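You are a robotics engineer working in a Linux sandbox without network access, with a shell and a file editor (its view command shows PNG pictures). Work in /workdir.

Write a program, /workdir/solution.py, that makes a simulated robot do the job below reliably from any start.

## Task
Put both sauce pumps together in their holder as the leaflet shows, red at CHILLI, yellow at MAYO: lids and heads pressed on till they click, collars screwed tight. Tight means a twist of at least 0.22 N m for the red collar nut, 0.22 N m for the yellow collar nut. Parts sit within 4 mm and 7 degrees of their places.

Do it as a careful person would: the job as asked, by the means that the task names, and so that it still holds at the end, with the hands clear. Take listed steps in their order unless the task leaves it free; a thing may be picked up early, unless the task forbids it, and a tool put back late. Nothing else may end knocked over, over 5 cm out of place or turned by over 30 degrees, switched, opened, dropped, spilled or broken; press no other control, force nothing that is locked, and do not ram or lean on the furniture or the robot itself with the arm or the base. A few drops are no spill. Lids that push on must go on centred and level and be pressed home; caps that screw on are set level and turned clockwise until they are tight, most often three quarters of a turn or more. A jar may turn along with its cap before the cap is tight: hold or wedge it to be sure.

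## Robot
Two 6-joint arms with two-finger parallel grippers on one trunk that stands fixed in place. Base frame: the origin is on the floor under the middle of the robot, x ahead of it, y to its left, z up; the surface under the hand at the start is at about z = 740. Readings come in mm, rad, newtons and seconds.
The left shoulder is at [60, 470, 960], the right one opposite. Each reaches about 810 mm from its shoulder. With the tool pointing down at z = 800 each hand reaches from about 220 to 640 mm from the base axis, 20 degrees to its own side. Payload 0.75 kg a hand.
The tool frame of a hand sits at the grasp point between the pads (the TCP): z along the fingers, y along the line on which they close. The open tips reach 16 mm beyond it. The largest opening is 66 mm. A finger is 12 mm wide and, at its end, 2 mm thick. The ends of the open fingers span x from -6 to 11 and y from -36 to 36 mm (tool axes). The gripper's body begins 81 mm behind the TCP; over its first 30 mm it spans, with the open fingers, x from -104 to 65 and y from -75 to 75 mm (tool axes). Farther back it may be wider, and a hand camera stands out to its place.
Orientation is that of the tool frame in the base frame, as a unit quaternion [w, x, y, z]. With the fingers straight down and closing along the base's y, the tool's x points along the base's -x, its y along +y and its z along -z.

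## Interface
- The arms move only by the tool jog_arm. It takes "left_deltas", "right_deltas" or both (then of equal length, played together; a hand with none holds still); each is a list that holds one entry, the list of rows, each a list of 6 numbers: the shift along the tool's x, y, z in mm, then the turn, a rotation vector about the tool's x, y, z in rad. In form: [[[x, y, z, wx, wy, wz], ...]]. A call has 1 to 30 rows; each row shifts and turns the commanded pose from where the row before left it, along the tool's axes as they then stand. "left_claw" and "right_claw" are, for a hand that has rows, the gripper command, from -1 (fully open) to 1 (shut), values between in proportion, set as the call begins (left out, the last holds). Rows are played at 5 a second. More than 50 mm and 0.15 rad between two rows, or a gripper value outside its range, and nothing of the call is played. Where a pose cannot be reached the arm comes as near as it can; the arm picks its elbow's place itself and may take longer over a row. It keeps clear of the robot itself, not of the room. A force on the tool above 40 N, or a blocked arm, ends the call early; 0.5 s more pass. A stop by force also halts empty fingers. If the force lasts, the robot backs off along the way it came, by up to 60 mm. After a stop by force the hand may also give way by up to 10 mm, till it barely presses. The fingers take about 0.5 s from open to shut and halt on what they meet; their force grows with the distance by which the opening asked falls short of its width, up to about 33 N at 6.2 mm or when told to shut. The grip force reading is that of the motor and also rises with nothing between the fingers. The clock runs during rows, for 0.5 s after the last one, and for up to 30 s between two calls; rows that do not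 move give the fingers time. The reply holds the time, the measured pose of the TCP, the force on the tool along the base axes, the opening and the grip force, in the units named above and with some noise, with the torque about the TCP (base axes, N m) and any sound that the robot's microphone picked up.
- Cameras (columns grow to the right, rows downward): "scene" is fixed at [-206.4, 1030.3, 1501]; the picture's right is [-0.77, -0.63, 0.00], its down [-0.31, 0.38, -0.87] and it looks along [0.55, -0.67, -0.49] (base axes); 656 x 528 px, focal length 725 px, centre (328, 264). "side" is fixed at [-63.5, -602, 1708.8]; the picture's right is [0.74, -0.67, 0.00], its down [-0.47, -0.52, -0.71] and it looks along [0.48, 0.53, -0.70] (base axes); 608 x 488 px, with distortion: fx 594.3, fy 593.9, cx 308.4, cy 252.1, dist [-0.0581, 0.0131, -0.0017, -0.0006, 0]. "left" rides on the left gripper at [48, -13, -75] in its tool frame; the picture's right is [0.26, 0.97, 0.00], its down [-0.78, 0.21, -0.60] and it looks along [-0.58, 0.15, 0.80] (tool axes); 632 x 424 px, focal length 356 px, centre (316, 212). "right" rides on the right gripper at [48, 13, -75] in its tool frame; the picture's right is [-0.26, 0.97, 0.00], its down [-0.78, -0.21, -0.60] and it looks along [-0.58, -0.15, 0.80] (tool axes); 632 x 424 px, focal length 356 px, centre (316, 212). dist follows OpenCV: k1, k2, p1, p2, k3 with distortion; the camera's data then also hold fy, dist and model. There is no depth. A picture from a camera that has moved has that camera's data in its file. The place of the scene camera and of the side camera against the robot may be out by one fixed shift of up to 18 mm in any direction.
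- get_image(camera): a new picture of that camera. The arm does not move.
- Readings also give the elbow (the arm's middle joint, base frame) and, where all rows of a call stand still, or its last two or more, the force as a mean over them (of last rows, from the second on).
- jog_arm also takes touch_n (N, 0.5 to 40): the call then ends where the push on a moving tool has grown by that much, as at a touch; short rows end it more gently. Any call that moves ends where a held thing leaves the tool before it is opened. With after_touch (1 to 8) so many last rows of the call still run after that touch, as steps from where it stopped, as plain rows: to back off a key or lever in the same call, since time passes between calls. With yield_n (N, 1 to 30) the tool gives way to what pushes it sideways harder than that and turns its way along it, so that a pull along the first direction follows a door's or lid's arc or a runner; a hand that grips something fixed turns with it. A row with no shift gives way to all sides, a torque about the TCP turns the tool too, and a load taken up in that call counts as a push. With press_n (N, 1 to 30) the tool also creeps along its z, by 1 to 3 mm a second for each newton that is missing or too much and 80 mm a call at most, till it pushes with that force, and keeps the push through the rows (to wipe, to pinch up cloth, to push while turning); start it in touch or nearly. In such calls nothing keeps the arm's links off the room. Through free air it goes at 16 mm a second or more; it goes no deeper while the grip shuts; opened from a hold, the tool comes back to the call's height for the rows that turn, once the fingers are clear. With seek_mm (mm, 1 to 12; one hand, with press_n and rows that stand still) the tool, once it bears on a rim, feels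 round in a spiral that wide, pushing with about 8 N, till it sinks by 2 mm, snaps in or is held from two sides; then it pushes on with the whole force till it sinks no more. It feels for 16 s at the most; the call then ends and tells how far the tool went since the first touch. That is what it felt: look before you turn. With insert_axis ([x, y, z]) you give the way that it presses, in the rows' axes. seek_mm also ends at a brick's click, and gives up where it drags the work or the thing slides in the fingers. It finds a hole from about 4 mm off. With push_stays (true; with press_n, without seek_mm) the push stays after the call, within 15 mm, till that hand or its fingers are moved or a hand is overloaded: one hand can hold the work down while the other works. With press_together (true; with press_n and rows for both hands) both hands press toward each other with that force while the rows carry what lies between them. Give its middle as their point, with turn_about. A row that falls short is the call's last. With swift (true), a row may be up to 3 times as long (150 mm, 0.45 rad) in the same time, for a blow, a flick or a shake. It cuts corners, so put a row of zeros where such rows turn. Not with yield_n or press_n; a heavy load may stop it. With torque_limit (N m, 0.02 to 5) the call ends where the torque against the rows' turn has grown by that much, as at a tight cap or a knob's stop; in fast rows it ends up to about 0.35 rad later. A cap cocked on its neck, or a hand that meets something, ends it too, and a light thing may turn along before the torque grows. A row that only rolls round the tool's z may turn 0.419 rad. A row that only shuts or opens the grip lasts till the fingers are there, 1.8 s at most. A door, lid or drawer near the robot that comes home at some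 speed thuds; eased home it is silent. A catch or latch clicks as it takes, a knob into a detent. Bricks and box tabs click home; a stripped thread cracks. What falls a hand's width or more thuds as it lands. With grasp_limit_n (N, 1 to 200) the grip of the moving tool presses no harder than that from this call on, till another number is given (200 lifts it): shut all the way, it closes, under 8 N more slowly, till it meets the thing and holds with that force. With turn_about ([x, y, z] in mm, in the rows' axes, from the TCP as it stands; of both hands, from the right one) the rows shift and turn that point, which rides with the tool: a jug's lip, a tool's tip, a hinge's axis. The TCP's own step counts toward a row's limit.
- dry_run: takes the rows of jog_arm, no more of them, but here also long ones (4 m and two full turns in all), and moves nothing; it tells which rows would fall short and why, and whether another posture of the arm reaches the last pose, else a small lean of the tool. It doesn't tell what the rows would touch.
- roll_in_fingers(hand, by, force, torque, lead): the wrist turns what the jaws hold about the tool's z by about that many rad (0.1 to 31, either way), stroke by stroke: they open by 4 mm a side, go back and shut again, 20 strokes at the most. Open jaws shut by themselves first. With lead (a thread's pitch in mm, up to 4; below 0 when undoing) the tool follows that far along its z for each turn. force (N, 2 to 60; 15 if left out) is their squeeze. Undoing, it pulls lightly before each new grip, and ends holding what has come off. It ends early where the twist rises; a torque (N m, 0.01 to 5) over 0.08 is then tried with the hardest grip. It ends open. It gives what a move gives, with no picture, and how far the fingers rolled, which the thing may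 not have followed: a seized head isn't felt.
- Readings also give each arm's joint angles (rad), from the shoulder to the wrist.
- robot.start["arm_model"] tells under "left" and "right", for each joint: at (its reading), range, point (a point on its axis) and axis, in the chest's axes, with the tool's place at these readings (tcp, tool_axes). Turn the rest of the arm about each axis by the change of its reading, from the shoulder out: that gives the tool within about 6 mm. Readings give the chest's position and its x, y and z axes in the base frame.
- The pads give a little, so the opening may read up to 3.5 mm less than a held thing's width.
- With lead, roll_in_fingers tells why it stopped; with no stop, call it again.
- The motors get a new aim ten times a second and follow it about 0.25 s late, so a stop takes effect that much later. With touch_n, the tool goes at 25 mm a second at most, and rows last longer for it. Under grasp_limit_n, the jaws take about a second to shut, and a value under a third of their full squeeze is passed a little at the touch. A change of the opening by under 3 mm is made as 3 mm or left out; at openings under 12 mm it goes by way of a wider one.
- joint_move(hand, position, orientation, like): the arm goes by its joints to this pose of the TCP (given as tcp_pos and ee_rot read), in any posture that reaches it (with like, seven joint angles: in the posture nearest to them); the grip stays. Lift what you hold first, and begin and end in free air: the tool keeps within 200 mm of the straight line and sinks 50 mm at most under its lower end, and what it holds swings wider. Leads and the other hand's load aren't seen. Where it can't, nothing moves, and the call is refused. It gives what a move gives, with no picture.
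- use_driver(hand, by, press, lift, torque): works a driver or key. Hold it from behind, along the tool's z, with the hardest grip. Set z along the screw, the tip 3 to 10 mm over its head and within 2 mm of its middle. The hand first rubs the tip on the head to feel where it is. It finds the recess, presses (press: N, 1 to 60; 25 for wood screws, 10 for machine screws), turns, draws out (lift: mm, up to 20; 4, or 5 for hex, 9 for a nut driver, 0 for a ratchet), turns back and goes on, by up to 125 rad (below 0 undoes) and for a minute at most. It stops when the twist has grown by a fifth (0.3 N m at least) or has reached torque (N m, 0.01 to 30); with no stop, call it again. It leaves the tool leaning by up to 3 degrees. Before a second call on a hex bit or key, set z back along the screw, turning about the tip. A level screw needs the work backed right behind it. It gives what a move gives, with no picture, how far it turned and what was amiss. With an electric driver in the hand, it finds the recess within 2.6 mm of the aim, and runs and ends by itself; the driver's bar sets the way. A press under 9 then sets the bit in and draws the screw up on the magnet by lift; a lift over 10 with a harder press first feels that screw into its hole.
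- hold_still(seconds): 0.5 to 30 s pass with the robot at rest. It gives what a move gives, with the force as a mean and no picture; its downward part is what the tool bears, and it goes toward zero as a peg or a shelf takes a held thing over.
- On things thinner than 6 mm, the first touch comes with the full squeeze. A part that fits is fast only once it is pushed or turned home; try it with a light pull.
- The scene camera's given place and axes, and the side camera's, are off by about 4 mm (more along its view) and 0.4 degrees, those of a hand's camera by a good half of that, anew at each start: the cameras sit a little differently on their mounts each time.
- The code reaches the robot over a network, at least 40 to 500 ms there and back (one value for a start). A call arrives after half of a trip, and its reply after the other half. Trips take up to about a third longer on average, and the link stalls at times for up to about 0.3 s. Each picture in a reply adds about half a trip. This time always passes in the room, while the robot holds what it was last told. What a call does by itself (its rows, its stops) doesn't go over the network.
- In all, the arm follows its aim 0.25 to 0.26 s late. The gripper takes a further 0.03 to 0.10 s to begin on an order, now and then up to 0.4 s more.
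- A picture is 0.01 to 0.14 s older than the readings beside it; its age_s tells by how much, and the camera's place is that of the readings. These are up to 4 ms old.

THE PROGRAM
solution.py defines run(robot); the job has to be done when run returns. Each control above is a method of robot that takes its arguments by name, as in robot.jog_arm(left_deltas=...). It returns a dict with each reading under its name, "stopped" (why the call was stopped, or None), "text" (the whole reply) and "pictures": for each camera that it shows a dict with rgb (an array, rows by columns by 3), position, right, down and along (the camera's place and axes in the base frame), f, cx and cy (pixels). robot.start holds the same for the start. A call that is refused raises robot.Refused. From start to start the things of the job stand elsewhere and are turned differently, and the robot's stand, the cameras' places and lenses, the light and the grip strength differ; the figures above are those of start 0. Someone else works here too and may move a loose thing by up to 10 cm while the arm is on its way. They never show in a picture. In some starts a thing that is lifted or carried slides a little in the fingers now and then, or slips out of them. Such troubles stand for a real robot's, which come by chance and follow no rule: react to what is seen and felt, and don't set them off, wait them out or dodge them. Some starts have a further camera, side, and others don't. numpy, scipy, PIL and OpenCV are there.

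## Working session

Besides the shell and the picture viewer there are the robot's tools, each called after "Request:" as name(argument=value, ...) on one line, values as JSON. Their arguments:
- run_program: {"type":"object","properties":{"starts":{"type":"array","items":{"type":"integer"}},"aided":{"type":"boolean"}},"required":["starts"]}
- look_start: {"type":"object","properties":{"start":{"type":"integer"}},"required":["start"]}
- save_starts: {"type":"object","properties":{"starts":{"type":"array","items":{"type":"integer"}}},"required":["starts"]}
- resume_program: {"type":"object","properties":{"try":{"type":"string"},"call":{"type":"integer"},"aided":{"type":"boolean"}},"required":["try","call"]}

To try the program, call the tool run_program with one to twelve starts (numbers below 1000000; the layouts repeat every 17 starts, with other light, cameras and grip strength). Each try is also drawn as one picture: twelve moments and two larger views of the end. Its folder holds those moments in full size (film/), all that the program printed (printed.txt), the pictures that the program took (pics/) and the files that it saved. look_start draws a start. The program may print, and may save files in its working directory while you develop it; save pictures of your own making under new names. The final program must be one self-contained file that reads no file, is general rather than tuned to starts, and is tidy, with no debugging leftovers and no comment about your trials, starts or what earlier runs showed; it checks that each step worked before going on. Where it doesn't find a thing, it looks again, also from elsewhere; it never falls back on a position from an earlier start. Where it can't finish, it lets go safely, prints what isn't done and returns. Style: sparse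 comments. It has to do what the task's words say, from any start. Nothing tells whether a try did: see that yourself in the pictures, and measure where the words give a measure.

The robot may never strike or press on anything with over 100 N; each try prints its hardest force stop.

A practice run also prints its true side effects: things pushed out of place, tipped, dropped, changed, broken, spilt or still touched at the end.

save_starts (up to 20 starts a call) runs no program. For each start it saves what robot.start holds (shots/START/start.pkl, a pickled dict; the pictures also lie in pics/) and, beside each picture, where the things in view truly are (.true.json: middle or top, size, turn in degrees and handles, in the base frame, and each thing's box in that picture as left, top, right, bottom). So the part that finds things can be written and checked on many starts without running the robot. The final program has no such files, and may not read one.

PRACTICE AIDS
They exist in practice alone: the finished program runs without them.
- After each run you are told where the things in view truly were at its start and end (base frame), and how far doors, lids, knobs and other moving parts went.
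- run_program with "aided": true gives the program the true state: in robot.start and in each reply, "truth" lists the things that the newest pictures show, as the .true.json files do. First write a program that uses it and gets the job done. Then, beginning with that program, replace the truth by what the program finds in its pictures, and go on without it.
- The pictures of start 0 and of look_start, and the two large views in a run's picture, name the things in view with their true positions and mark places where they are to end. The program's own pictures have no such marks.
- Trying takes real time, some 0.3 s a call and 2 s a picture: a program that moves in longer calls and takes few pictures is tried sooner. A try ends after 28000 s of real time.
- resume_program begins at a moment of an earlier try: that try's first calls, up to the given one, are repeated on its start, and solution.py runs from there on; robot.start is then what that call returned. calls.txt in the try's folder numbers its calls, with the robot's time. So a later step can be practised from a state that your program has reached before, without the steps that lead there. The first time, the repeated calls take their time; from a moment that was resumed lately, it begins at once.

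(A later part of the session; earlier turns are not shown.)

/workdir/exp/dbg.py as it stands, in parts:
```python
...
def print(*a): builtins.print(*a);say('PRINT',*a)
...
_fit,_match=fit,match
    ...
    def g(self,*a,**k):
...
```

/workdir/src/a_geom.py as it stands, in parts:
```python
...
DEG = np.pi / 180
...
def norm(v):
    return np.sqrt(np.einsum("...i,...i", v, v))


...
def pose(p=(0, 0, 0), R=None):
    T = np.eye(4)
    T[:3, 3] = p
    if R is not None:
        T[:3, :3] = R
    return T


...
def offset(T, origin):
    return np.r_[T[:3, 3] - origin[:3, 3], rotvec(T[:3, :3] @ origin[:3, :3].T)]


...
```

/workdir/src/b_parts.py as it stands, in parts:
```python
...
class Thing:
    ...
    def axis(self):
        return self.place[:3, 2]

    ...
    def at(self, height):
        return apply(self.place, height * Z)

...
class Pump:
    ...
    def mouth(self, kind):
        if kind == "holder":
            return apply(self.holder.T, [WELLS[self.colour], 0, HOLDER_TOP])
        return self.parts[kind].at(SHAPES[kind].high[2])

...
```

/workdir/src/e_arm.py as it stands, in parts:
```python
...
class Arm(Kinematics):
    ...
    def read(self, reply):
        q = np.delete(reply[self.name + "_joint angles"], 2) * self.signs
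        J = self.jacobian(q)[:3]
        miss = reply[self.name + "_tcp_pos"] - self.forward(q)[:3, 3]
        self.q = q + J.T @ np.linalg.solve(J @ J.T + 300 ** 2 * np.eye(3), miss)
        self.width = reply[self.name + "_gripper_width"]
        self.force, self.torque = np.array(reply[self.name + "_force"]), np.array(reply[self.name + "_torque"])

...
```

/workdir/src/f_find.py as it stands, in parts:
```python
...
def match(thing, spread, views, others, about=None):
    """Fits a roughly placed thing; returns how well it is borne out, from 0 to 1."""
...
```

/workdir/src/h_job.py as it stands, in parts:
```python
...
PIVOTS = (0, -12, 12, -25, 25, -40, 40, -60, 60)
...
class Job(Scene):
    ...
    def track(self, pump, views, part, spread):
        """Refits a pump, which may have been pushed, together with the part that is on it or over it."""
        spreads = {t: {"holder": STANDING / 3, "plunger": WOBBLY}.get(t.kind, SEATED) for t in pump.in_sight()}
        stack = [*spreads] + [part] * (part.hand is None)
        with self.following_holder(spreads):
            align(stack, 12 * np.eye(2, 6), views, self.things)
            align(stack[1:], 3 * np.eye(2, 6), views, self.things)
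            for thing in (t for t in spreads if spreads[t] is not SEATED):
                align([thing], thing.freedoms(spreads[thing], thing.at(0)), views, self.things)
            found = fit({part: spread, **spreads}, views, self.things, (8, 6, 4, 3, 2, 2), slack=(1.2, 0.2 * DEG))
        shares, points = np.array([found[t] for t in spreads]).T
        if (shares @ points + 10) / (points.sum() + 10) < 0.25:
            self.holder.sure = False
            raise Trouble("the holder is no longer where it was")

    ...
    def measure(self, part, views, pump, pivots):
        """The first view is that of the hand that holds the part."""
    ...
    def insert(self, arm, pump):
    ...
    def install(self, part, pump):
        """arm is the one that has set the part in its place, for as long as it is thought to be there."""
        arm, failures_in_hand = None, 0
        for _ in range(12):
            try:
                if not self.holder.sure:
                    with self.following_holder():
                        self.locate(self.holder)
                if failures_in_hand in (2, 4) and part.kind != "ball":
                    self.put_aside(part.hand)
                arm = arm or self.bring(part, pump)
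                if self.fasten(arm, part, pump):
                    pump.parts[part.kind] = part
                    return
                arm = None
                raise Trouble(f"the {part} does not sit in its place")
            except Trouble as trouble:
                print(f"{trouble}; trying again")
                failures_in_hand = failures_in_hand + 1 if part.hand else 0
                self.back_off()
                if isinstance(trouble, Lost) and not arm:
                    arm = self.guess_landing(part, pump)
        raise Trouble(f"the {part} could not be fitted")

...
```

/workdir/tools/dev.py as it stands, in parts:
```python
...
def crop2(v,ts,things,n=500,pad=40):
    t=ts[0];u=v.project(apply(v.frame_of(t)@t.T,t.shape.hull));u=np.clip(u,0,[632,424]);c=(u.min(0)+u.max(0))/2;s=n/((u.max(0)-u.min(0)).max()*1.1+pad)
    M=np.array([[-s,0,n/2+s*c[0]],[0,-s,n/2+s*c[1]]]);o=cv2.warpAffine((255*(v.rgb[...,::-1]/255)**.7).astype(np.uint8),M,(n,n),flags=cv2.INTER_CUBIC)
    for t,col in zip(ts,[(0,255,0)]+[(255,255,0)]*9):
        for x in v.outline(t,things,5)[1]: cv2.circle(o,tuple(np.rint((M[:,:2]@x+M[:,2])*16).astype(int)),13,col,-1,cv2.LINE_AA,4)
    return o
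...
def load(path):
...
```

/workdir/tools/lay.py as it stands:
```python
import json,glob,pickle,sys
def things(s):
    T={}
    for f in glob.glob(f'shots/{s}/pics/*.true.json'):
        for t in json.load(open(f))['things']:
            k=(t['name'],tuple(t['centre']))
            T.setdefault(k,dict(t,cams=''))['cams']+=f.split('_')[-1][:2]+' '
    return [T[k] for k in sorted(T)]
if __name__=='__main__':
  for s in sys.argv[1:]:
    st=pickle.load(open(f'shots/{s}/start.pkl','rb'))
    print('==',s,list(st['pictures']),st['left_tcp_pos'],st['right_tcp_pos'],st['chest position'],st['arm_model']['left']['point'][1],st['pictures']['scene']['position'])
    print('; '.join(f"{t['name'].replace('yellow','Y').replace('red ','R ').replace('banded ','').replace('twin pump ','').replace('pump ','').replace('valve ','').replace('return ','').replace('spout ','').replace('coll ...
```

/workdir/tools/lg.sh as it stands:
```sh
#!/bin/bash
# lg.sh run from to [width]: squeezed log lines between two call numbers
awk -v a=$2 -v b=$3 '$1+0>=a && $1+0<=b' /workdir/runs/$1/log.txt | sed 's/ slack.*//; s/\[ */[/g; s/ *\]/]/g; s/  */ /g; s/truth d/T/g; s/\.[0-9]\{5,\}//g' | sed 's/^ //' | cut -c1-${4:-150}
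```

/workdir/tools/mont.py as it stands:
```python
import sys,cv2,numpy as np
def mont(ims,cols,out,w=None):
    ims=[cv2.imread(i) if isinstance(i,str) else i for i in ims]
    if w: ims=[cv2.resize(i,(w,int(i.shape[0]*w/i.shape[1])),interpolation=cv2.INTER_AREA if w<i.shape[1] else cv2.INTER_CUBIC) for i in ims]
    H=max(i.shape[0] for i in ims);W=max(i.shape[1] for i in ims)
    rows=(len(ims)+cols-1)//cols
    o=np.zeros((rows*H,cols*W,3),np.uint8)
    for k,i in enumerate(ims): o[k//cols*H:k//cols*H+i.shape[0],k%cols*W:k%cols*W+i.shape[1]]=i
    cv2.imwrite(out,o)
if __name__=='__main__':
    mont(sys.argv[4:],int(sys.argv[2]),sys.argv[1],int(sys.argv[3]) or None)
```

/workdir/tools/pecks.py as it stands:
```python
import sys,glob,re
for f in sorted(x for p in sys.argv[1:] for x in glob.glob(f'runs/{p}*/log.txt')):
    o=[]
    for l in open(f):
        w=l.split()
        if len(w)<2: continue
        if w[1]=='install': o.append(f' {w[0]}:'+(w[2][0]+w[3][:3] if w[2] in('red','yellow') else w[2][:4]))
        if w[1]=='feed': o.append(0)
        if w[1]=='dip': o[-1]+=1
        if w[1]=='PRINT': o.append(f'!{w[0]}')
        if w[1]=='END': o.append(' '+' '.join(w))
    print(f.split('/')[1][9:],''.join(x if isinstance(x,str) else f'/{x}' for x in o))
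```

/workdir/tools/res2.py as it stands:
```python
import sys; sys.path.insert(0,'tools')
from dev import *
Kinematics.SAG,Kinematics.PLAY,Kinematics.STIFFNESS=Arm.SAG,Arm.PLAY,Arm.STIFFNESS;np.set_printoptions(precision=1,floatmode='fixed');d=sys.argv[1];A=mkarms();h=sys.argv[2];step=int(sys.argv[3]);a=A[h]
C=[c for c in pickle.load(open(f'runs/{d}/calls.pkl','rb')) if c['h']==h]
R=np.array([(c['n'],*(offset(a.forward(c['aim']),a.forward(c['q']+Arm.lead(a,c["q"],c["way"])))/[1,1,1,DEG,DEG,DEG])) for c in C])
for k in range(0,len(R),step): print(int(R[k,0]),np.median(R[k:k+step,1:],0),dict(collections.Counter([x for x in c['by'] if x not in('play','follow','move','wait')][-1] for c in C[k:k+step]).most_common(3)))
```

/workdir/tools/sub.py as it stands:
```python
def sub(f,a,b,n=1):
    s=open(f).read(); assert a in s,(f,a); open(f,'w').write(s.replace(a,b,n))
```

```bash
cd /workdir && python3 tools/res2.py 044_start206 left 200 | cut -c1-50; python3 tools/res2.py 044_start206 right 200| cut -c1-50; python3 tools/res2.py 044_start210 left 200| cut -c1-50;  python3 tools/res2.py 044_start210 right 200| cut -c1-50; cat > tools/settles.py <<'E'
import sys,glob,re,numpy as np,collections
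R=collections.defaultdict(list)
for f in sorted(glob.glob(f'runs/{sys.argv[1]}*/log.txt')):
    L=open(f).read().split('\n');kind=None
    for i,l in enumerate(L):
        m=re.match(r'\s*(\d+) install (?:\w+ )?(\w+) \[',l)
        if m: kind=m[2]
        m=re.match(r'\s*(\d+)\s+settle\s+\((\d)\) \[(.*)\]',l)
        if m and ' dip ' in L[i+1]:
            v=np.array(m[3].split(),float);left=float(re.search(r'\) (\S+) F',L[i+1])[1]);R[kind].append((int(m[2]),np.hypot(*v[:2]),abs(v[2]),np.linalg.norm(v[3:]),left<3))
for k,r in R.items():
    r=np.array(r);print(f'{k:8s} n{len(r)} tries {r[:,0].mean():.1f} all5 {(r[:,0]==5).mean():.2f} miss q',np.quantile(r[:,1],[.5,.8,.95]).round(1),'rot',np.quantile(r[:,3],[.5,.9]).round(1),f'in {r[:,4].mean():.2f}  in|miss<1 {r[r[:,1]<1,4].mean():.2f}')
E
python3 tools/settles.py '044_start2[01][0468]'; python3 tools/pecks.py 044
```

```text
1 [ 0.3 -0.5  0.9 -0.1 -0.0 -0.0] {'travel': 55, '
570 [ 0.5 -0.4  0.9 -0.1 -0.2 -0.1] {'correct': 53
1030 [-0.1  0.5 -0.6  0.2 -0.1 -0.3] {'twists': 61
1356 [-0.4 -0.4 -0.3  0.1 -0.2 -0.5] {'twists': 50
1710 [-0.8 -0.9 -0.1 -0.1 -0.3 -0.7] {'twists': 53
2017 [-0.8 -0.4 -0.8 -0.2 -0.3 -0.6] {'correct': 5
2341 [-0.4 -1.4  0.3 -0.2 -0.5 -0.7] {'correct': 6
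2 [0.0 0.4 0.3 0.1 0.1 0.0] {'travel': 72, 'look':
597 [-0.0  0.6  0.6  0.1  0.1  0.1] {'travel': 76,
1397 [-0.5  0.2 -0.2 -0.2  0.3  0.4] {'travel': 58
1 [ 0.8 -0.4  0.2 -0.1  0.0  0.1] {'travel': 85, '
668 [ 1.2  0.1 -0.5 -0.1 -0.1  0.1] {'travel': 49,
1616 [ 2.0  0.1 -0.6 -0.1 -0.2  0.3] {'travel': 25
2 [ 0.3  0.6  0.6  0.1 -0.1  0.0] {'travel': 52, '
516 [-0.2  0.3 -0.1  0.1 -0.0  0.0] {'travel': 52,
1020 [-0.2  0.3 -0.6 -0.0 -0.2 -0.6] {'twists': 60
1352 [-0.2  1.2 -1.4  0.0 -0.3 -0.8] {'twists': 60
1654 [-0.2  0.6 -1.6 -0.0 -0.4 -0.7] {'correct': 3
204  86:rjar!92/1 170:yjar/1 217:rlid/1 275:ylid/1 339:barr!345/1/3 485:barr/1/1 540:ball/1 600:ball/1 651:spri/10 808:spri/2 855:rplu/1 936:yplu/1 987:rnut/1/1/1 1405:ynut/1/1/1 1728:rhea/1 1821:yhea/2!1921!1921 1921 END t=3073 cpu=143 mem=290
205  86:rjar/1 168:yjar/4 261:rlid/1 321:ylid/3 401:barr/1/1 462:barr/1/1 566:ball/1 626:ball/1 686:spri/1 735:spri/1 782:rplu/1 827:yplu/1 873:rnut/1/1/2 1232:ynut/1/1/1 1649:rhea/1 1751:yhea/20!2060/20!2319/20!2623 2623 END t=4530 cpu=171 mem=287
206  86:rjar/1 137:yjar!162!162/1 243:rlid/5 341:ylid/3 408:barr/1/1 466:barr!473!497/1/1 565:ball/1 617:ball/1 681:spri/1 726:spri/1 806:rplu/1 887:yplu/2 952:rnut/1/1/1 1517:ynut/1/1/4 2044:rhea/2 2111:yhea/10!2366!2366 2366 END t=3144 cpu=160 mem=291
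208  86:rjar/1 137:yjar/1 189:rlid!241/1 330:ylid/1 385:barr/1/1 489:barr/1/2 604:ball/1 660:ball/1 724:spri/13 892:spri/4 963:rplu!1127!1299!1413!1439!1462!1488!1560!1588!1623 1623 END t=2290 cpu=147 mem=294
209  85:rjar!85!105!119!133!153!168!183!197!212!227 227 END t=350 cpu=61 mem=296
210  86:rjar/1 168:yjar/1 219:rlid/2 287:ylid/2 345:barr/1/1 393:barr/1/1 493:ball/1 557:ball/1 614:spri/1 663:spri/5 754:rplu/1 798:yplu/1 847:rnut/1/1/1 1263:ynut/1/1/1 1679:rhea/3 1831:yhea/3!1915!1915 1915 END t=3426 cpu=137 mem=291Traceback (most recent call last):
  File "/workdir/tools/settles.py", line 12, in <module>
    r=np.array(r);print(f'{k:8s} n{len(r)} tries {r[:,0].mean():.1f} all5 {(r[:,0]==5).mean():.2f} miss q',np.quantile(r[:,1],[.5,.8,.95]).round(1),'rot',np.quantile(r[:,3],[.5,.9]).round(1),f'in {r[:,4].mean():.2f}  in|miss<1 {r[r[:,1]<1,4].mean():.2f}')
                          ^^^^^^
TypeError: unsupported format string passed to NoneType.__format__
```

```bash
cd /workdir && sed -i 's/(\\d+) install/(\\d+)\\s+install/' tools/settles.py; python3 tools/settles.py '044_start2[01][0468]'; tools/lg.sh 044_start208 760 892 200 | grep -v match | cut -c1-230
```

```text
jar      n8 tries 2.1 all5 0.25 miss q [0.8 0.9 1. ] rot [0.4 0.7] in 1.00  in|miss<1 1.00
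lid      n16 tries 1.6 all5 0.06 miss q [0.6 0.7 0.8] rot [0.4 0.6] in 0.50  in|miss<1 0.53
barrel   n19 tries 0.4 all5 0.00 miss q [0.9 1.6 2.6] rot [0.4 0.5] in 1.00  in|miss<1 1.00
ball     n8 tries 0.6 all5 0.00 miss q [0.6 0.9 1.1] rot [0.3 0.6] in 1.00  in|miss<1 1.00
spring   n37 tries 2.5 all5 0.19 miss q [0.6 0.8 2. ] rot [0.4 0.7] in 0.30  in|miss<1 0.34
plunger  n7 tries 2.3 all5 0.14 miss q [0.5 0.7 2.7] rot [0.4 0.5] in 0.86  in|miss<1 1.00
nut      n21 tries 1.1 all5 0.05 miss q [0.7 1.3 1.8] rot [0.5 0.7] in 0.86  in|miss<1 0.80
head     n21 tries 2.9 all5 0.29 miss q [0.5 1.  2.3] rot [0.5 1. ] in 0.43  in|miss<1 0.40
760 settle (4) [0.3 0.3 0. 0.1 0.5 0.3]
762 dip 883 (2) 3.1 F[-1.6 2.6 7.5] T[-2.1 -3.4 0.6] y11 t2
769 settle (5) [-1.9 2.8 -4.2 1.3 0.6 0.2]
771 dip 883 (2) 3.6 F[-2.3 2.3 9.6] T[-2.1 -2.8 1.1] y12 t4
778 settle (5) [-1.3 1.7 -2. -0. 0.7 0.]
780 dip 883 (2) 3.0 F[-1.2 3.3 9.] T[-2.4 -3. 0.7] y14 t4
781 descend (1) [-2.3 1. -10.3] F[-0.4 0.2 14.3] T[-3.2 -3.8 1.4] y23 t8
791 fit spring 0.53/139 d[2.7 -0.3 -2.2 0.2 3.4 -0.1] | holder 0.86/155 d[-1.6 -0.9 0. 0. 0. 0.1] | jar 0.92/153 d[-1.3 -1. -0.2 0. 0.1 0.] | lid 0.87/352 d[-1.3 -0.9 -0.2 0. 0. -0.] | barrel 0.83/239
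791 spring T3 T[-0.3 -2.1 -0.2] y22 t8 | holder T0 T[0.5 -2. 0.3] y-80 t0 | jar T1 T[0.7 -2.1 -0.4] y-90 t0 | lid T0 T[0.5 -1.7 0.] y46 t0 | barrel T1 T[1. -2.2 0.3] y96 t0
791 inspect left (9) lean 9
794 settle (2) [-0.1 -0.3 0. 0.1 0.1 0.1]
796 dip 883 (2) 3.8 F[-2.2 2.6 5.8] T[-0.4 -2.3 -0.] y22 t5
803 settle (5) [-0.4 -1.3 0.2 0. 0.2 0.1]
805 dip 883 (2) 4.0 F[-2.9 1.2 8.] T[-0.2 -2.5 -0.2] y22 t5
809 settle (2) [-0.2 0.2 -0. -0.1 -0.3 0.]
811 dip 883 (2) 3.3 F[-2.5 0.8 6.8] T[0.1 -2.6 0.5] y23 t5
817 settle (4) [-0.7 0.2 -1.6 0.6 0.5 0.2]
819 dip 883 (2) 3.8 F[-0.5 1.7 8.1] T[-0.5 -2.5 -0.] y22 t5
830 fit spring 0.53/132 d[0.6 0.5 -0.3 -0.8 0.7 0.5] | holder 0.88/89 d[0.1 -0. 0. -0. 0. -0.2] | jar 0.86/107 d[-0.1 -0.7 -0.1 -0.2 0.3 0.] | lid 0.85/345 d[0.1 -0.5 -0. -0. 0. 0.] | barrel 0.80/240 
830 spring T1 T[0.2 -1.8 -0.7] y22 t5 | holder T0 T[0.3 -1.9 0.2] y-80 t0 | jar T0 T[0.4 -1.6 -0.3] y-90 t0 | lid T0 T[0.3 -1.2 0.1] y46 t0 | barrel T1 T[1.1 -1.6 0.4] y96 t0
830 inspect left (10) lean 13
834 settle (3) [-0.4 0.6 -0. 0.4 0.1 0.2]
836 dip 883 (2) 4.2 F[-1.4 -0.3 8.6] T[-0.3 -1.9 -0.3] y22 t5
843 settle (5) [-0.4 -0.3 -2. 0.4 0.2 0.1]
845 dip 883 (2) 3.9 F[-2.3 1.6 6.6] T[0.3 -2. 0.] y22 t5
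850 settle (3) [-0.1 -0.2 0.4 -0.1 0.5 -0.]
852 dip 883 (2) 4.3 F[-3.3 2.6 5.7] T[-0.4 -2.2 -0.4] y22 t4
856 settle (2) [0. 0.4 1.3 0.4 -0.4 0.3]
858 dip 883 (2) 4.0 F[-3.1 1.9 4.5] T[-0.7 -2.3 -0.1] y22 t6
871 fit spring 0.63/136 d[3.1 -1.4 0. 2.3 6.6 -0.7] | holder 0.83/70 d[1. -0.9 0. -0. -0. -0.2] | jar 0.91/100 d[1.1 -0.3 0.1 -0. -0.1 -0.] | lid 0.78/336 d[0.9 -0.4 0.1 0.2 0.1 0.] | barrel 0.81/234 
871 spring T6 T[-0.8 -1. 0.2] y22 t4 | holder T0 T[-0.7 -1.1 0.2] y-80 t0 | jar T0 T[0.4 -1.3 -0.4] y-90 t0 | lid T0 T[0.4 -0.8 -0.] y46 t0 | barrel T1 T[-0.3 -1.9 0.3] y97 t0
871 inspect left (12) lean 14
874 settle (2) [0.6 -0.1 0.3 -0. 0.3 0.1]
876 dip 883 (2) 3.6 F[-2.7 2.3 7.2] T[-0.6 -1.7 0.2] y22 t3
879 settle (1) [-0.6 -0.2 1.4 0.2 0.2 -0.2]
880 dip 883 (1) 0.5 F[0.6 -0.2 0.4] T[-0. -1.2 0.3] y22 t2
881 descend (1) [-0.5 -0.6 -0.1] F[-0.1 -0.7 0.8] T[-0.9 -1.2 0.7] y22 t2
883 descend (2) [-0.3 0. 0.3] F[0.9 0.6 0.4] T[-0.5 -1.2 0.1] y22 t2
885 fasten left spring 
892 fit spring 0.14/74 d[-0.8 0.7 -36.9 -0. -0.1 -79.9] | holder 0.92/84 d[0.1 1. -0. 0. 0. 0.6] | jar 0.00/0 d[-0.6 0.7 0. 0. 0. 0.] | lid 0.96/122 d[0.4 0.8 -0.2 0.4 -0.2 -0.] | barrel 0.61/69 d[-0.
892 spring T0 T[0.4 -1.9 0.] y22 t0 | holder T0 T[-0.7 -2.1 0.2] y-80 t0 | jar T0 T[1. -2. -0.4] y-90 t0 | lid T1 T[0.1 -1.5 0.2] y46 t0 | barrel T1 T[0.4 -2.6 -0.3] y97 t0
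892 gleams spring [0.94, 0.54]
892 check_seat left spring (7) True [0.2 -0.1 -0. 0. -0. -0.6]
892 install spring [t=1233]
892 take right spring 
```

```bash
cd /workdir && cat tools/insp.py; sed -n 60,120p tools/dev.py
```

```text
# insp.py glob... : re-measure saved inspections offline
exec(open('tools/dev.py').read())
np.set_printoptions(precision=1,suppress=True)
for a in sys.argv[1:]:
    if '=' in a: exec(a)
files=[f for p in sys.argv[1:] if '=' not in p for f in sorted(glob.glob(p))]
R={}
_fit=fit
def fit(*a,**k):
    r=_fit(*a,**k);R['r']=r;return r
def tru(D,t):
    c=[x for x in D['truth'] or [] if x['name'].endswith(t.kind) and (t.colour not in WELLS or x['name'].startswith(t.colour))]
    m=t.middle if t.hand or t.kind!='barrel' else t.at(129)-64.5*Z
    return min((np.array(x['centre'])-m for x in c),key=norm) if c else np.full(3,np.nan)
tiles=[];S=[]
for f in files:
    V,K,ts,D=load(f)
    if len(ts)<2 or ts[0].kind in HIDDEN and not ts[0].hand: continue
    part=ts[0];g=next(t for t in ts[1:] if t.kind==ENTRIES[part.kind][0][0])
    old=tru(D,part)-tru(D,g);oldT=part.place;oldg=g.T
    for t,T in zip(K,D['before']): t.T=T
    J=Job.__new__(Job);J.things=K;J.holder=ts[1];J.arms=[V[0].arm,V[0].arm.other]
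    p=Pump('red',J.holder);p.parts={t.kind:t for t in ts[2:]};J.pumps=[p];b=part.T
    t0=time.time()
    try:
        if part.hand: J.measure(part,V,p,PIVOTS if len(V)>2 and part.kind!='ball' else [0])
        else:
            sp=np.array([3, 3, 3, 2 * DEG, 2 * DEG, 8 * DEG]);part.T=shifted(oldT,Z*globals().get('DZ',0));J.confirm(part,sp,V);J.track(p,V,part,sp);r=R['r'];J.confirm(part,sp,V);R['r']={**r,**R['r']}
    except Trouble as e: print(e)
    new=tru(D,part)-tru(D,g);r=R['r'];tl=min((x for x in D['truth'] if x['name'].endswith(part.kind)),key=lambda x:norm(x['centre']-part.middle),default=dict(tilt=np.nan))['tilt'] if D['truth'] else np.nan;et=angle_between(part.axis,Z)/DEG;S.append((part.kind,len(V),r[part][0],r[g][0],norm(old[:2]),norm(new[:2]),abs(new[2]),abs(tl-et)))
    if globals().get('Q',0)<1: print(f.split('start')[1].replace('/dbg/',' ').replace('_inspect','')[:-4],len(V),' '.join(f'{r[t][0]:.2f}' for t in (part,g)),'old',old,'new',new,'dr',V[0].arm.drift,'piv',offset(part.T,b)[3:]/DEG,f'tilt {et:.0f}/{tl}')
    if globals().get('PIC'):
        for v in V:
            o=crop2(v,[part]+ts[1:],K,globals().get('N',500));tiles.append(o)
for k in SEATS:
    for n in (2,3):
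        s=np.array([x[2:] for x in S if x[0]==k and x[1]==n])
        if len(s): print(k,n,len(s),'share %.3f %.3f  err old %.2f new %.2f z %.2f tilt %.2f'%tuple(np.nanmean(s,0)),'max %.1f %.1f %.1f %.1f'%tuple(np.nanmax(s[:,2:],0)))
if tiles:
    c=PIC;tiles+=[0*tiles[0]]*(-len(tiles)%c);cv2.imwrite('view/a.png',np.vstack([np.hstack(tiles[k:k+c]) for k in range(0,len(tiles),c)]))
    class Rb: start=st
    L,R=Arm(Rb,'left'),Arm(Rb,'right');L.other,R.other=R,L;L.errors,R.errors=e;L.cast,R.cast=c
    S=Scene([L,R]);S.things=[Thing(*t) for t in T]
    for t in S.all('ball'): t.T=t.T@pose(7*Z)
    for a in S.arms: a.q=a.joints_for(S.home(a))
    return S
def load(path):
    D=pickle.load(open(path,'rb'));A=mkarms();d=path.split('dbg/')[0];V=[]
    for a,e,c in zip(A.values(),D['errors'],D['cast']): a.errors,a.cast=e,c
    for a,e in zip(A.values(),D.get('drift',())): a.drift=e
    K=[]
    for k,c,T,h in D['things']:
        t=Thing(k,c,T);K.append(t)
        if h: t.hand=A[h];A[h].held=t
    for p in D['views']:
        v=View.__new__(View);v.__dict__.update(p);v.arm=A[p['h']];v.arm.q=v.q;v.clear=cv2.imdecode(p['clear'],0)
        if 'other_q' not in p:
            o=v.arm.other;q0=q=o.inverse(p['other_tool'])
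            for _ in range(4): q=q0-o.joint_errors(q)
            v.other_q=q
        v.arm.other.q=v.other_q;v.update(np.zeros(6))
        v.rgb=cv2.imread(picfile(d,p['n']))[...,::-1].copy();V.append(v)
    return V,K,[K[i] for i in D['ts']],D
def picfile(d,n):
    calls=[int(l.split()[0]) for l in open(d+'calls.txt') if 'get_image' in l]
    files=sorted((f for f in glob.glob(d+'pics/*.png') if '/000_' not in f),key=lambda f:int(f.split('/')[-1].split('_')[0]))
    return dict(zip(calls[::-1],files[::-1]))[n]
def run_views(run,lo=0,hi=90):
    import json
    d=f'runs/{run}/';A=mkarms();st=pickle.load(open(d+'calls.pkl','rb'));V=[]
    first={h:next(c for c in st if c['h']==h) for h in A}
    for n in [int(l.split()[0]) for l in open(d+'calls.txt') if 'get_image' in l]:
        if lo<=n<=hi:
            for h,a in A.items():
                c=([first[h]]+[c for c in st if c['h']==h and c['n']<=n])[-1];a.q,a.width=c['q'],c['w']
            f=picfile(d,n);p=json.load(open(f[:-3]+'json'));p['rgb']=cv2.imread(f)[...,::-1].copy();V.append(View(p,A[f.split('_')[-1][:-4]]));V[-1].n=n
    return list(A.values()),V
def scene_at(path):
    D=pickle.load(open(path,'rb'));st=pickle.load(open('shots/2/start.pkl','rb'))
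    class Rb: start=st
    S=Job(Rb);A={a.name:a for a in S.arms}
    for a,e,c in zip(S.arms,D['errors'],D['cast']): a.errors,a.cast=e,c;a.q=a.joints_for(S.home(a))
    S.things=[Thing(*t[:3]) for t in D['things']];S.holder=S.all('holder')[0];S.pumps=[Pump(c,S.holder) for c in WELLS]
    for p in S.pumps:
        for k in SEATS:
            for t in S.all(k):
                if norm((t.T[:3,3]-p.mouth('holder'))[:2])<10: p.parts[k]=t
    return S,S.things[D['ts'][0]]
```

```bash
cd /workdir && cat > tools/stem.py <<'E'
# stem.py glob : re-measure head/nut inspections; plunger top error relative to the nut/lid truth
exec(open('tools/dev.py').read())
np.set_printoptions(precision=1,suppress=True)
for a in sys.argv[1:]:
    if '=' in a: exec(a)
files=[f for p in sys.argv[1:] if '=' not in p for f in sorted(glob.glob(p))]
R={};_fit=fit
def fit(*a,**k):
    r=_fit(*a,**k);R['r']=r;return r
tiles=[];S=[]
for f in files:
    V,K,ts,D=load(f)
    if len(ts)<2 or len(V)<3: continue
    part=ts[0]
    for t,T in zip(K,D['before']): t.T=T
    J=Job.__new__(Job);J.things=K;J.holder=ts[1];J.arms=[V[0].arm,V[0].arm.other]
    p=Pump('red',J.holder);p.parts={t.kind:t for t in ts[2:]};J.pumps=[p];g=p.parts['plunger']
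    try: J.measure(part,V,p,PIVOTS)
    except Trouble as e: print(e)
    r=R['r'];T={x['name']:x for x in D['truth']}.get(f'{g.colour} plunger',{})
    S.append((r[g][0],r[p.parts['lid']][0],abs(g.tilt/DEG-T.get('tilt',np.nan))))
    if not globals().get('Q'): print(f.split('start')[1].replace('/dbg/',' ')[:8],' '.join(f'{t.kind[:3]} {r[t][0]:.2f}/{r[t][1]:.0f}' for t in ts),f'tilt {g.tilt/DEG:.0f}/{T.get("tilt")}','top-lid',(g.at(76)-p.parts['lid'].at(12))[:2],'dr',V[0].arm.drift,*[v.slack[:3] for v in V[1:]])
    if globals().get('PIC'): tiles+=[crop2(v,[g]+[t for t in ts if t is not g],K,globals().get('N',500),120) for v in V]
S=np.array(S);print(len(S),'plunger share, lid share, tilt err',np.nanmean(S,0).round(3).tolist(),'bad',(S[:,0]<.55).sum(),(S[:,1]<.7).sum(),(S[:,2]>2).sum())
if tiles:
    c=PIC;tiles+=[0*tiles[0]]*(-len(tiles)%c);cv2.imwrite('view/a.png',np.vstack([np.hstack(tiles[k:k+c]) for k in range(0,len(tiles),c)]))
E
python3 tools/stem.py 'runs/044_start205/dbg/18[26]*measure_head.pkl' PIC=3 N=560
```

```text
205 1824 hea 0.67/206 hol 0.84/74 lid 0.86/113 bar 0.00/0 plu 0.28/148 nut 0.70/179 tilt 6/0 top-lid [-8.3 -1.7] dr [-0.4  0.1  1. ] [-0.3  0.3 -0.4] [-0.2 -0.   0.6]
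205 1862 hea 0.70/206 hol 0.75/126 lid 0.80/185 bar 0.00/0 plu 0.43/129 nut 0.79/199 tilt 5/0 top-lid [ 4.4 -3.8] dr [-0.4 -0.   1.4] [0.5 0.9 0.4] [0.4 0.7 0. ]
2 plunger share, lid share, tilt err [0.352, 0.829, 5.515] bad 2 0 2
```

View /workdir/view/a.png

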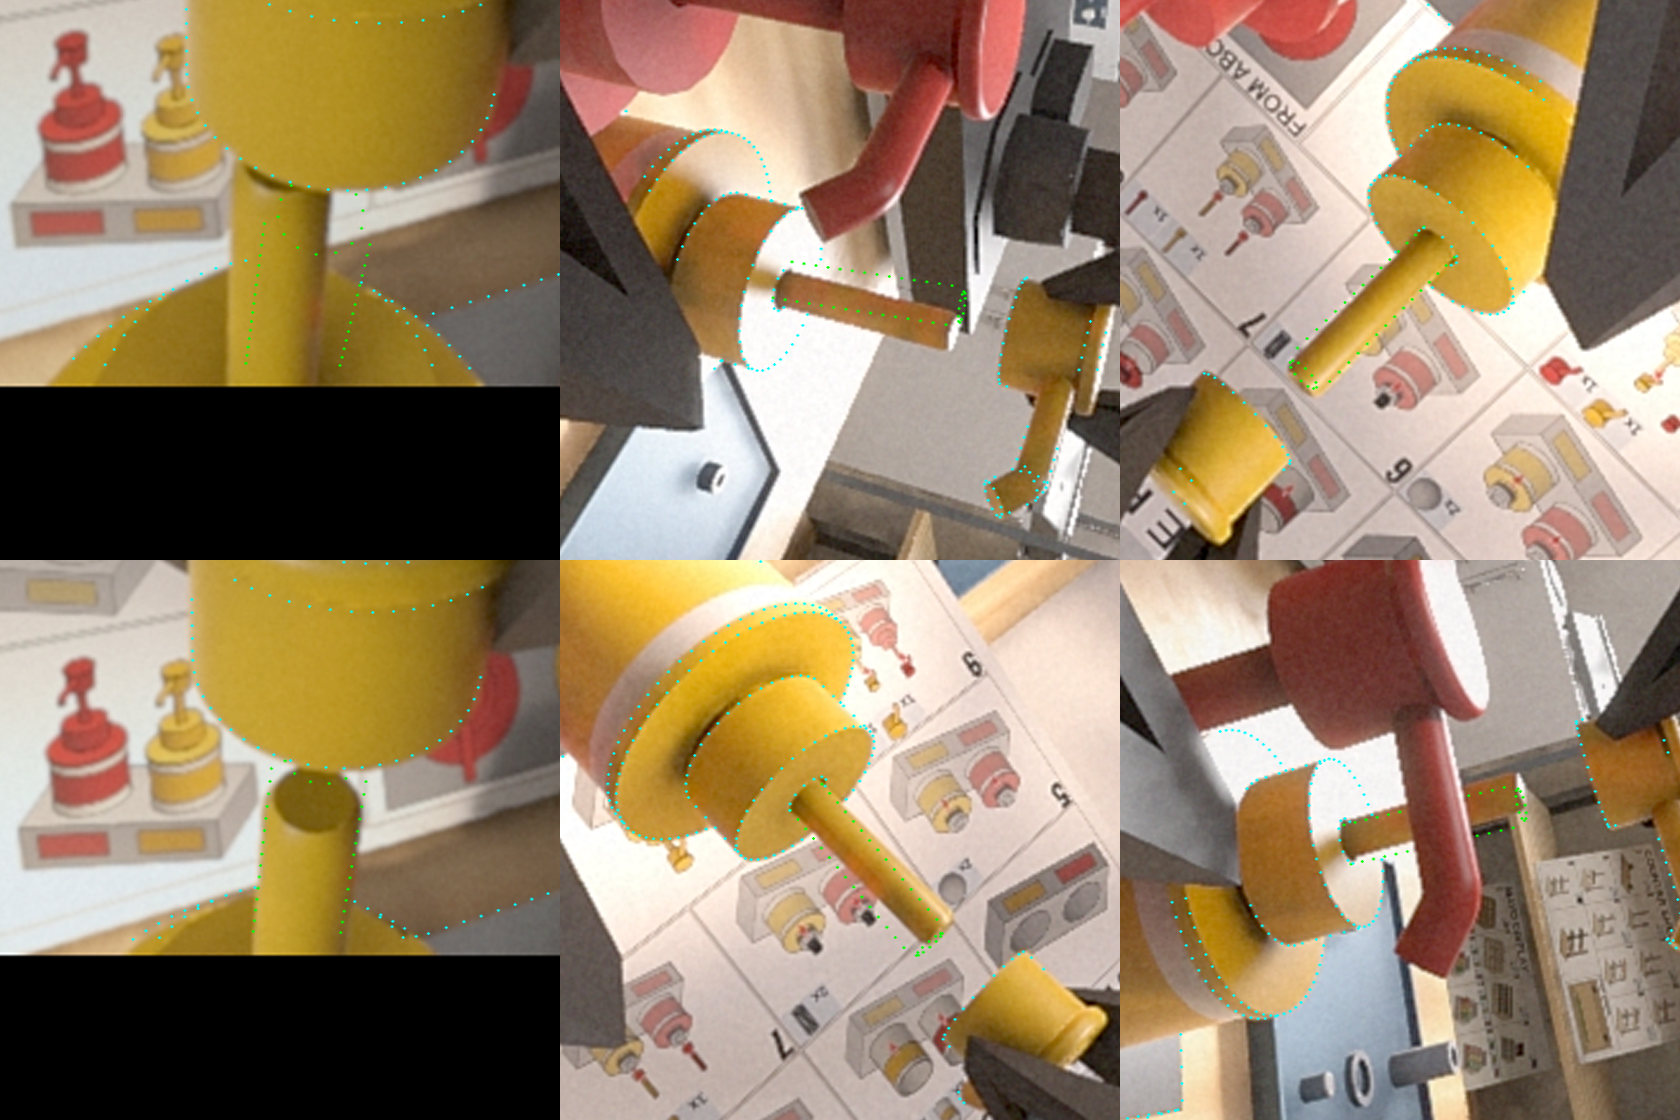

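```bash
cd /workdir && for r in runs/0{37,44}_start*; do [ -f $r/log.txt ] && echo $r $(grep -E '^ *[0-9]+ +(head|nut) T' $r/log.txt | sed -E 's/^ *([0-9]+) +(h|n).*plunger T([0-9]+) [^|]* t([0-9]+).*/\2\3\/\4/' | grep -v '|' | tr '\n' ' '); done
cat > /tmp/b.py <<'E'
exec(open('tools/dev.py').read())
V,K,ts,D=load(sys.argv[1]);part=ts[0]
for t,T in zip(K,D['before']): t.T=T
J=Job.__new__(Job);J.things=K;J.holder=ts[1];J.arms=[V[0].arm,V[0].arm.other]
p=Pump('red',J.holder);p.parts={t.kind:t for t in ts[2:]};J.pumps=[p];g=p.parts['plunger']
_al=align
def align(things,fr,views,others,**k):
    b=things[0].T;_al(things,fr,views,others,**k);print([t.kind for t in things],len(fr),offset(things[0].T,b)/[1,1,1,DEG,DEG,DEG],'plunger axis',g.axis[:2]/DEG,'foot-nut',(g.at(20)-p.parts['nut'].at(22))[:2])
J.measure(part,V,p,PIVOTS);print(g.axis[:2]/DEG)
E
python3 /tmp/b.py runs/044_start205/dbg/1824_measure_head.pkl
```

```text
runs/037_start11 n0/0 n2/0 n0/0 n1/0 n0/0 n1/0 n3/0 n3/0 n3/0 n3/0 h0/0 h1/0 h2/2 h2/0 h3/0 h1/0 h1/0 h2/0 h2/0 h1/2 h1/0 h1/0 h4/0 h4/0
runs/037_start12 n1/0 n1/0 n1/0 n0/0 n1/0 n1/0 n2/0 n1/1 n1/0 n0/0 n1/0 n1/0 h1/0 h2/1 h2/0 h1/0 h1/0 h1/1 h0/0 h2/0
runs/037_start3 n0/0 n0/0 n1/0 n1/0 n4/0 n1/0 n0/0 n1/0 n2/11 n8/11 n8/7 n5/1 n2/0 n1/0 n1/0 n1/0 n1/0 n1/0 n1/0 n1/0
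runs/044_start204 n1/0 n2/1 n1/0 n0/0 n0/0 n1/0 n0/0 n1/0 n1/0 n0/0 n1/0 n1/0 n1/0 h1/0 h3/3 h1/0 h2/0 h1/0 h2/1 h3/0
runs/044_start205 n1/0 n0/0 n0/0 n1/0 n1/0 n0/0 n2/0 n7/0 n6/0 n7/0 n6/0 n5/0 h0/0 h2/1 h1/0 h3/0 h6/0 h8/0 h2/0 h1/0 h1/0 h2/0 h2/0 h2/0 h1/0 h1/0 h4/0 h5/0 h1/0 h1/0 h1/0 h2/0 h2/0
runs/044_start206 n2/0 n1/0 n0/0 n0/0 n0/0 n1/0 n1/0 n0/0 n2/0 n2/0 n2/0 n4/1 n4/1 n1/0 n1/0 n2/0 n2/0 n2/0 h1/0 h2/1 h2/0 h1/0 h3/0 h2/0 h4/2 h2/0 h3/0 h3/0
runs/044_start208
runs/044_start209
runs/044_start210 n0/0 n1/0 n2/0 n0/0 n1/0 n1/0 n1/0 n0/0 n0/0 n0/0 n1/0 n1/0 n2/0 n2/0 h1/0 h2/1 h3/0 h3/0 h3/0 h2/0 h4/1 h4/0
['head'] 6 [ 0.98  0.38 -0.28 -0.27  1.31 -0.35] plunger axis [-2.83 -3.59] foot-nut [-0.91 -1.95]
['head'] 6 [ 0.08  0.14  0.35 -0.03 -1.04 -0.17] plunger axis [-2.83 -3.59] foot-nut [-0.91 -1.95]
['head'] 3 [-0.07  0.    0.16 -0.    0.09  0.  ] plunger axis [-2.83 -3.59] foot-nut [-0.91 -1.95]
['head'] 3 [ 0.09  0.   -0.01  0.    0.14 -0.  ] plunger axis [-2.83 -3.59] foot-nut [-0.91 -1.95]
['head'] 3 [-0.19 -0.04 -0.45  0.    0.    0.  ] plunger axis [-2.83 -3.59] foot-nut [-0.91 -1.95]
['holder', 'lid', 'barrel', 'plunger', 'nut'] 2 [0.99 0.18 0.   0.   0.   0.  ] plunger axis [-2.83 -3.59] foot-nut [-0.91 -1.95]
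['lid', 'barrel', 'plunger', 'nut'] 2 [-0.15  0.02  0.    0.    0.    0.  ] plunger axis [-2.83 -3.59] foot-nut [-0.91 -1.95]
['holder'] 3 [ 0.87 -0.5   0.    0.   -0.   -0.6 ] plunger axis [-2.83 -3.59] foot-nut [-0.91 -1.95]
['plunger'] 2 [ 0.    0.    0.   -1.36 -2.6   0.  ] plunger axis [-5.42 -2.24] foot-nut [-1.82 -1.48]
[-5.9  -1.08]
```

```bash
cd /workdir && G="runs/0[34][74]_start*/dbg/*measure_head.pkl"; G2="runs/044_start*/dbg/*measure_nut.pkl"; python3 tools/stem.py "$G" Q=1 & python3 tools/stem.py "$G2" Q=1; wait; python3 - <<'E'
import sys; sys.path.insert(0,'tools')
from sub import sub
sub('src/h_job.py','''        stack = [*spreads] + [part] * (part.hand is None)
''','''        stack = [*spreads] + [part] * (part.hand is None)
        for plunger in (t for t in spreads if t.kind == "plunger"):
            plunger.T = pose(np.r_[pump.mouth("lid")[:2], plunger.T[2, 3]])
''')
E
python3 tools/stem.py "$G" Q=1 & python3 tools/stem.py "$G2" Q=1; wait;  python3 tools/stem.py "$G" Q=1 'WOBBLY[3:5]=6*DEG' & python3 tools/stem.py "$G2" Q=1 'WOBBLY[3:5]=6*DEG'; wait
```

```text
9 plunger share, lid share, tilt err [0.745, 0.851, 1.186] bad 1 0 0
35 plunger share, lid share, tilt err [0.696, 0.867, 2.188] bad 4 0 16
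9 plunger share, lid share, tilt err [0.766, 0.853, 1.028] bad 0 0 1
35 plunger share, lid share, tilt err [0.769, 0.87, 0.599] bad 0 0 1
9 plunger share, lid share, tilt err [0.771, 0.852, 1.014] bad 0 0 1
35 plunger share, lid share, tilt err [0.772, 0.869, 0.62] bad 0 0 1
```

```bash
cd /workdir && cat > /tmp/s.py <<'E'
import numpy as np
rng=np.random.default_rng(0);N=200000
sig=np.where(rng.random(N)<.3,1.3,.5)[:,None];b0=rng.normal(size=(N,2))*sig*.8
def sim(r):
    r2=np.random.default_rng(1);n=np.full(N,21)
    for a in range(20):
        if a==0 or a%4==3: b=b0+r2.normal(size=(N,2))*sig*.6
        e=b+r2.normal(size=(N,2))*.5+r(a)*np.array([np.cos(2.4*a),np.sin(2.4*a)])
        n=np.where((np.hypot(*e.T)<1.1)&(n==21),a+1,n)
    return n.mean().round(2),(n>8).mean().round(3),(n>20).mean().round(4)
print('now',sim(lambda a:.07*a));print('.12a',sim(lambda a:.12*a))
for k in (.35,.45,.55): print('sqrt',k,sim(lambda a:k*a**.5))
print('sqrt w/ centre',sim(lambda a:.55*a**.5*(a%4!=3)))
E
python3 /tmp/s.py
```

```text
now (np.float64(3.01), np.float64(0.084), np.float64(0.0245))
.12a (np.float64(2.9), np.float64(0.079), np.float64(0.0171))
sqrt 0.35 (np.float64(2.87), np.float64(0.074), np.float64(0.0179))
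sqrt 0.45 (np.float64(2.82), np.float64(0.071), np.float64(0.0145))
sqrt 0.55 (np.float64(2.83), np.float64(0.07), np.float64(0.0157))
sqrt w/ centre (np.float64(2.84), np.float64(0.069), np.float64(0.0165))
```

```bash
cd /workdir && grep -H "trying again" runs/0[2-4]*/printed.txt | sed 's/runs.//; s/.printed.txt//; s/; trying again//' | cut -c1-110 | uniq -c | tail -50; grep -h "!!" runs/0[34]*/log.txt | sed -E 's/^ *[0-9]+ +!! (left|right) //; s/\[ ?[0-9].*//' | cut -c1-140 | sort | uniq -c | sort -rn | head
```

```text
      6 027_start11:the red jar does not go past the holder
      2 027_start11:the left arm does not get to its goal
      1 028_start11:the right arm does not get to its goal
      1 028_start11:stopped in row 3 (left hand): the force on the tool passed its limit at 41 N (the readings are fro
      4 028_start11:the yellow jar does not go past the holder
      1 028_start11:the right hand missed its grip
      7 028_start11:the right hand has no room there
      8 028_start12:the left hand has no room there
      1 031_start0:the barrel is no longer where it was
      1 031_start0:the left arm does not get to its goal
      1 031_start0:the spring sticks on its way down
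      1 031_start11:the right hand missed its grip
      1 031_start11:the spring slipped out of the fingers
      1 031_start11:stopped in row 1 (left hand): the held thing left the tool; the commanded pose is now the measured
      1 031_start12:the red jar slipped out of the fingers
      2 031_start12:the left hand missed its grip
      1 031_start5:the barrel is no longer where it was
      1 031_start5:the left hand has no room there
      1 031_start5:no grip brings the ball to its place
      1 035_start0:the barrel is no longer where it was
      2 035_start0:the left hand has no room there
      1 035_start0:the red plunger does not sit in its place
      1 035_start11:the red lid does not go past the jar
      1 035_start11:the red nut does not go home
      1 035_start11:the right arm does not get to its goal
      1 035_start11:the holder is no longer where it was
      1 035_start12:the ball is no longer where it was
      2 035_start12:the left hand has no room there
      1 035_start12:the red plunger does not sit in its place
      2 035_start3:the red lid does not go past the jar
      2 035_start3:the right hand has no room there
      1 035_start5:the yellow jar slipped out of the fingers
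      1 035_start5:the yellow jar is nowhere to be seen
      1 035_start5:the yellow lid is no longer where it was
      1 035_start5:the barrel is no longer where it was
      1 035_start9:the yellow lid slipped out of the fingers
      3 035_start9:the holder is no longer where it was
      1 037_start11:the spring is no longer where it was
      1 037_start11:the right arm does not get to its goal
     10 037_start3:the right arm does not get to its goal
      1 044_start204:the red jar is no longer where it was
      1 044_start204:the barrel is no longer where it was
      3 044_start205:the yellow head does not go past the plunger
      2 044_start206:the right hand has no room there
      2 044_start206:the barrel is no longer where it was
      1 044_start208:the left hand missed its grip
      2 044_start208:no grip brings the red plunger to its place
      7 044_start208:the right hand missed its grip
     10 044_start209:no grip brings the red jar to its place
     48 jog_arm None ['heard: snap'] 
      2 jog_arm None ['the right tool went since the first touch: 
      2 jog_arm None ['heard: thud'] 
      1 jog_arm stopped in row 7 (left hand): the held thing left the tool; the commanded pose is now the measured one [] 
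      1 jog_arm stopped in row 5 (right hand): the held thing left the tool; the commanded pose is now the measured one [] 
      1 jog_arm stopped in row 5 (left hand): the held thing left the tool; the commanded pose is now the measured one ['heard: thud'] 
      1 jog_arm stopped in row 4 (left hand): the held thing left the tool; the commanded pose is now the measured one [] 
      1 jog_arm stopped in row 1 (left hand): the held thing left the tool; the commanded pose is now the measured one [] 
      1 jog_arm stopped in row 1 (left hand): the force on the tool passed its limit at 40 N (the readings are from after the stop); the commanded p
```

```bash
cd /workdir && grep -H "held thing left" runs/0[34]*/log.txt | sed 's/the held thing left the tool; the commanded pose is now the measured one//; s/  */ /g' | cut -c1-200; for r in 035_start5 035_start9 031_start12; do n=$(grep "held thing left" runs/$r/log.txt | head -1 | awk '{print $1}'); echo == $r; tools/lg.sh $r $((n-3)) $((n+25)) 130 | head -14; done
```

```text
runs/031_start11/log.txt: 856 !! left jog_arm stopped in row 5 (left hand): ['heard: thud'] [516.8 218.9 976.4] 0.0
runs/031_start11/log.txt:1427 !! left jog_arm stopped in row 1 (left hand): [] [478.3 38.4 883.8] 0.0
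runs/031_start11/log.txt:1428 PRINT stopped in row 1 (left hand): ; trying again
runs/031_start11/log.txt:<run_path>.Trouble: stopped in row 1 (left hand): 
runs/031_start12/log.txt: 98 !! left jog_arm stopped in row 7 (left hand): [] [625.1 407.8 903.7] 0.0
runs/035_start5/log.txt: 162 !! right jog_arm stopped in row 5 (right hand): [] [ 454.6 -143.3 873.2] 0.0
runs/035_start9/log.txt: 279 !! left jog_arm stopped in row 4 (left hand): [] [646.4 296. 936.3] 0.0
== 035_start5
159 settle (0) [0.8 -0. 1.1 -0.2 -0.5 0.3]
160 dip 790 (1) -1.3 F[-1. -0.3 0.1] T[9.1 0.7 -0.9] y-82 t1
161 descend (1) [1.2 0. 1.4] F[0.2 0.7 0.5] T[9.5 -0. -0.8] y-82 t1
162 !! right jog_arm stopped in row 5 (right hand): the held thing left the tool; the commanded pose is now the measured one [] [4
163 PRINT the yellow jar slipped out of the fingers; trying again
163 back_off 
165 locate yellow jar 
183 fit tray 0.86/247 d[0.6 -0.3 -0. -0. 0. -0.1] | tray 0.72/107 d[0.3 2.6 0. -0. 0. 0.7]
183 tray T1 | tray T0 
183 match yellow jar 0.34 d[-4.8 1.6 0. -0.2 -0.1 -2.3] T[12.8 -1.1 7.9] y-82 t0
183 confirm yellow jar (0) False
183 best (0) None
== 035_start9
276 settle (1) [1. -0.1 0.6 -0.5 0.2 0.1]
276 reach_round left (4) lean 33 miss [1. -0. 0.6]
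277 shut left (1) 37.4
278 set_down left 
279 !! left jog_arm stopped in row 4 (left hand): the held thing left the tool; the commanded pose is now the measured one [] [646
280 PRINT the yellow lid slipped out of the fingers; trying again
280 back_off 
281 locate yellow lid 
298 fit tray 0.63/672 d[0.2 0.2 0.1 -0. -0. -0.3] | tray 0.78/105 d[1.2 5.1 -0. 0. 0. -0.3]
298 tray T1 | tray T1 
298 match yellow lid 0.13 d[-5.3 -10.1 0. -0. -0. -0.5] T[32.8 -3.6 -0.6] y-103 t0
298 confirm yellow lid (0) False
298 best (0) yellow lid [689.9 287.1 762.3] [-47. -5.]
== 031_start12
96 settle (1) [-0.5 0.5 0.4 -0.4 0.1 0.]
97 close_on left (5) w 2.5 lean 0 miss [-0.6 0.4 1.4]
98 !! left jog_arm stopped in row 7 (left hand): the held thing left the tool; the commanded pose is now the measured one [] [625.
99 PRINT the red jar slipped out of the fingers; trying again
99 back_off 
99 locate red jar 
115 match red jar 0.33 d[-3.3 5.3 -0.2 0. -0.1 -1.2] T[-3. -0.3 -51.4] y-89 t0
115 confirm red jar (0) True
115 fit tray 0.00/0 d[0. 0. 0. 0. 0. 0.] | tray 0.23/201 d[-0.8 -1.6 0. 0. -0. -1.4]
115 tray T1 | tray T1 
115 take left red jar 
120 match red jar 0.30 d[-6.1 5.9 0. -0.1 0.1 2.1] T[2.9 -6.3 -51.4] y-89 t0
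120 confirm red jar (0) True
122 settle (1) [0.3 0.7 1.5 0.1 -0.2 -0.1]
```

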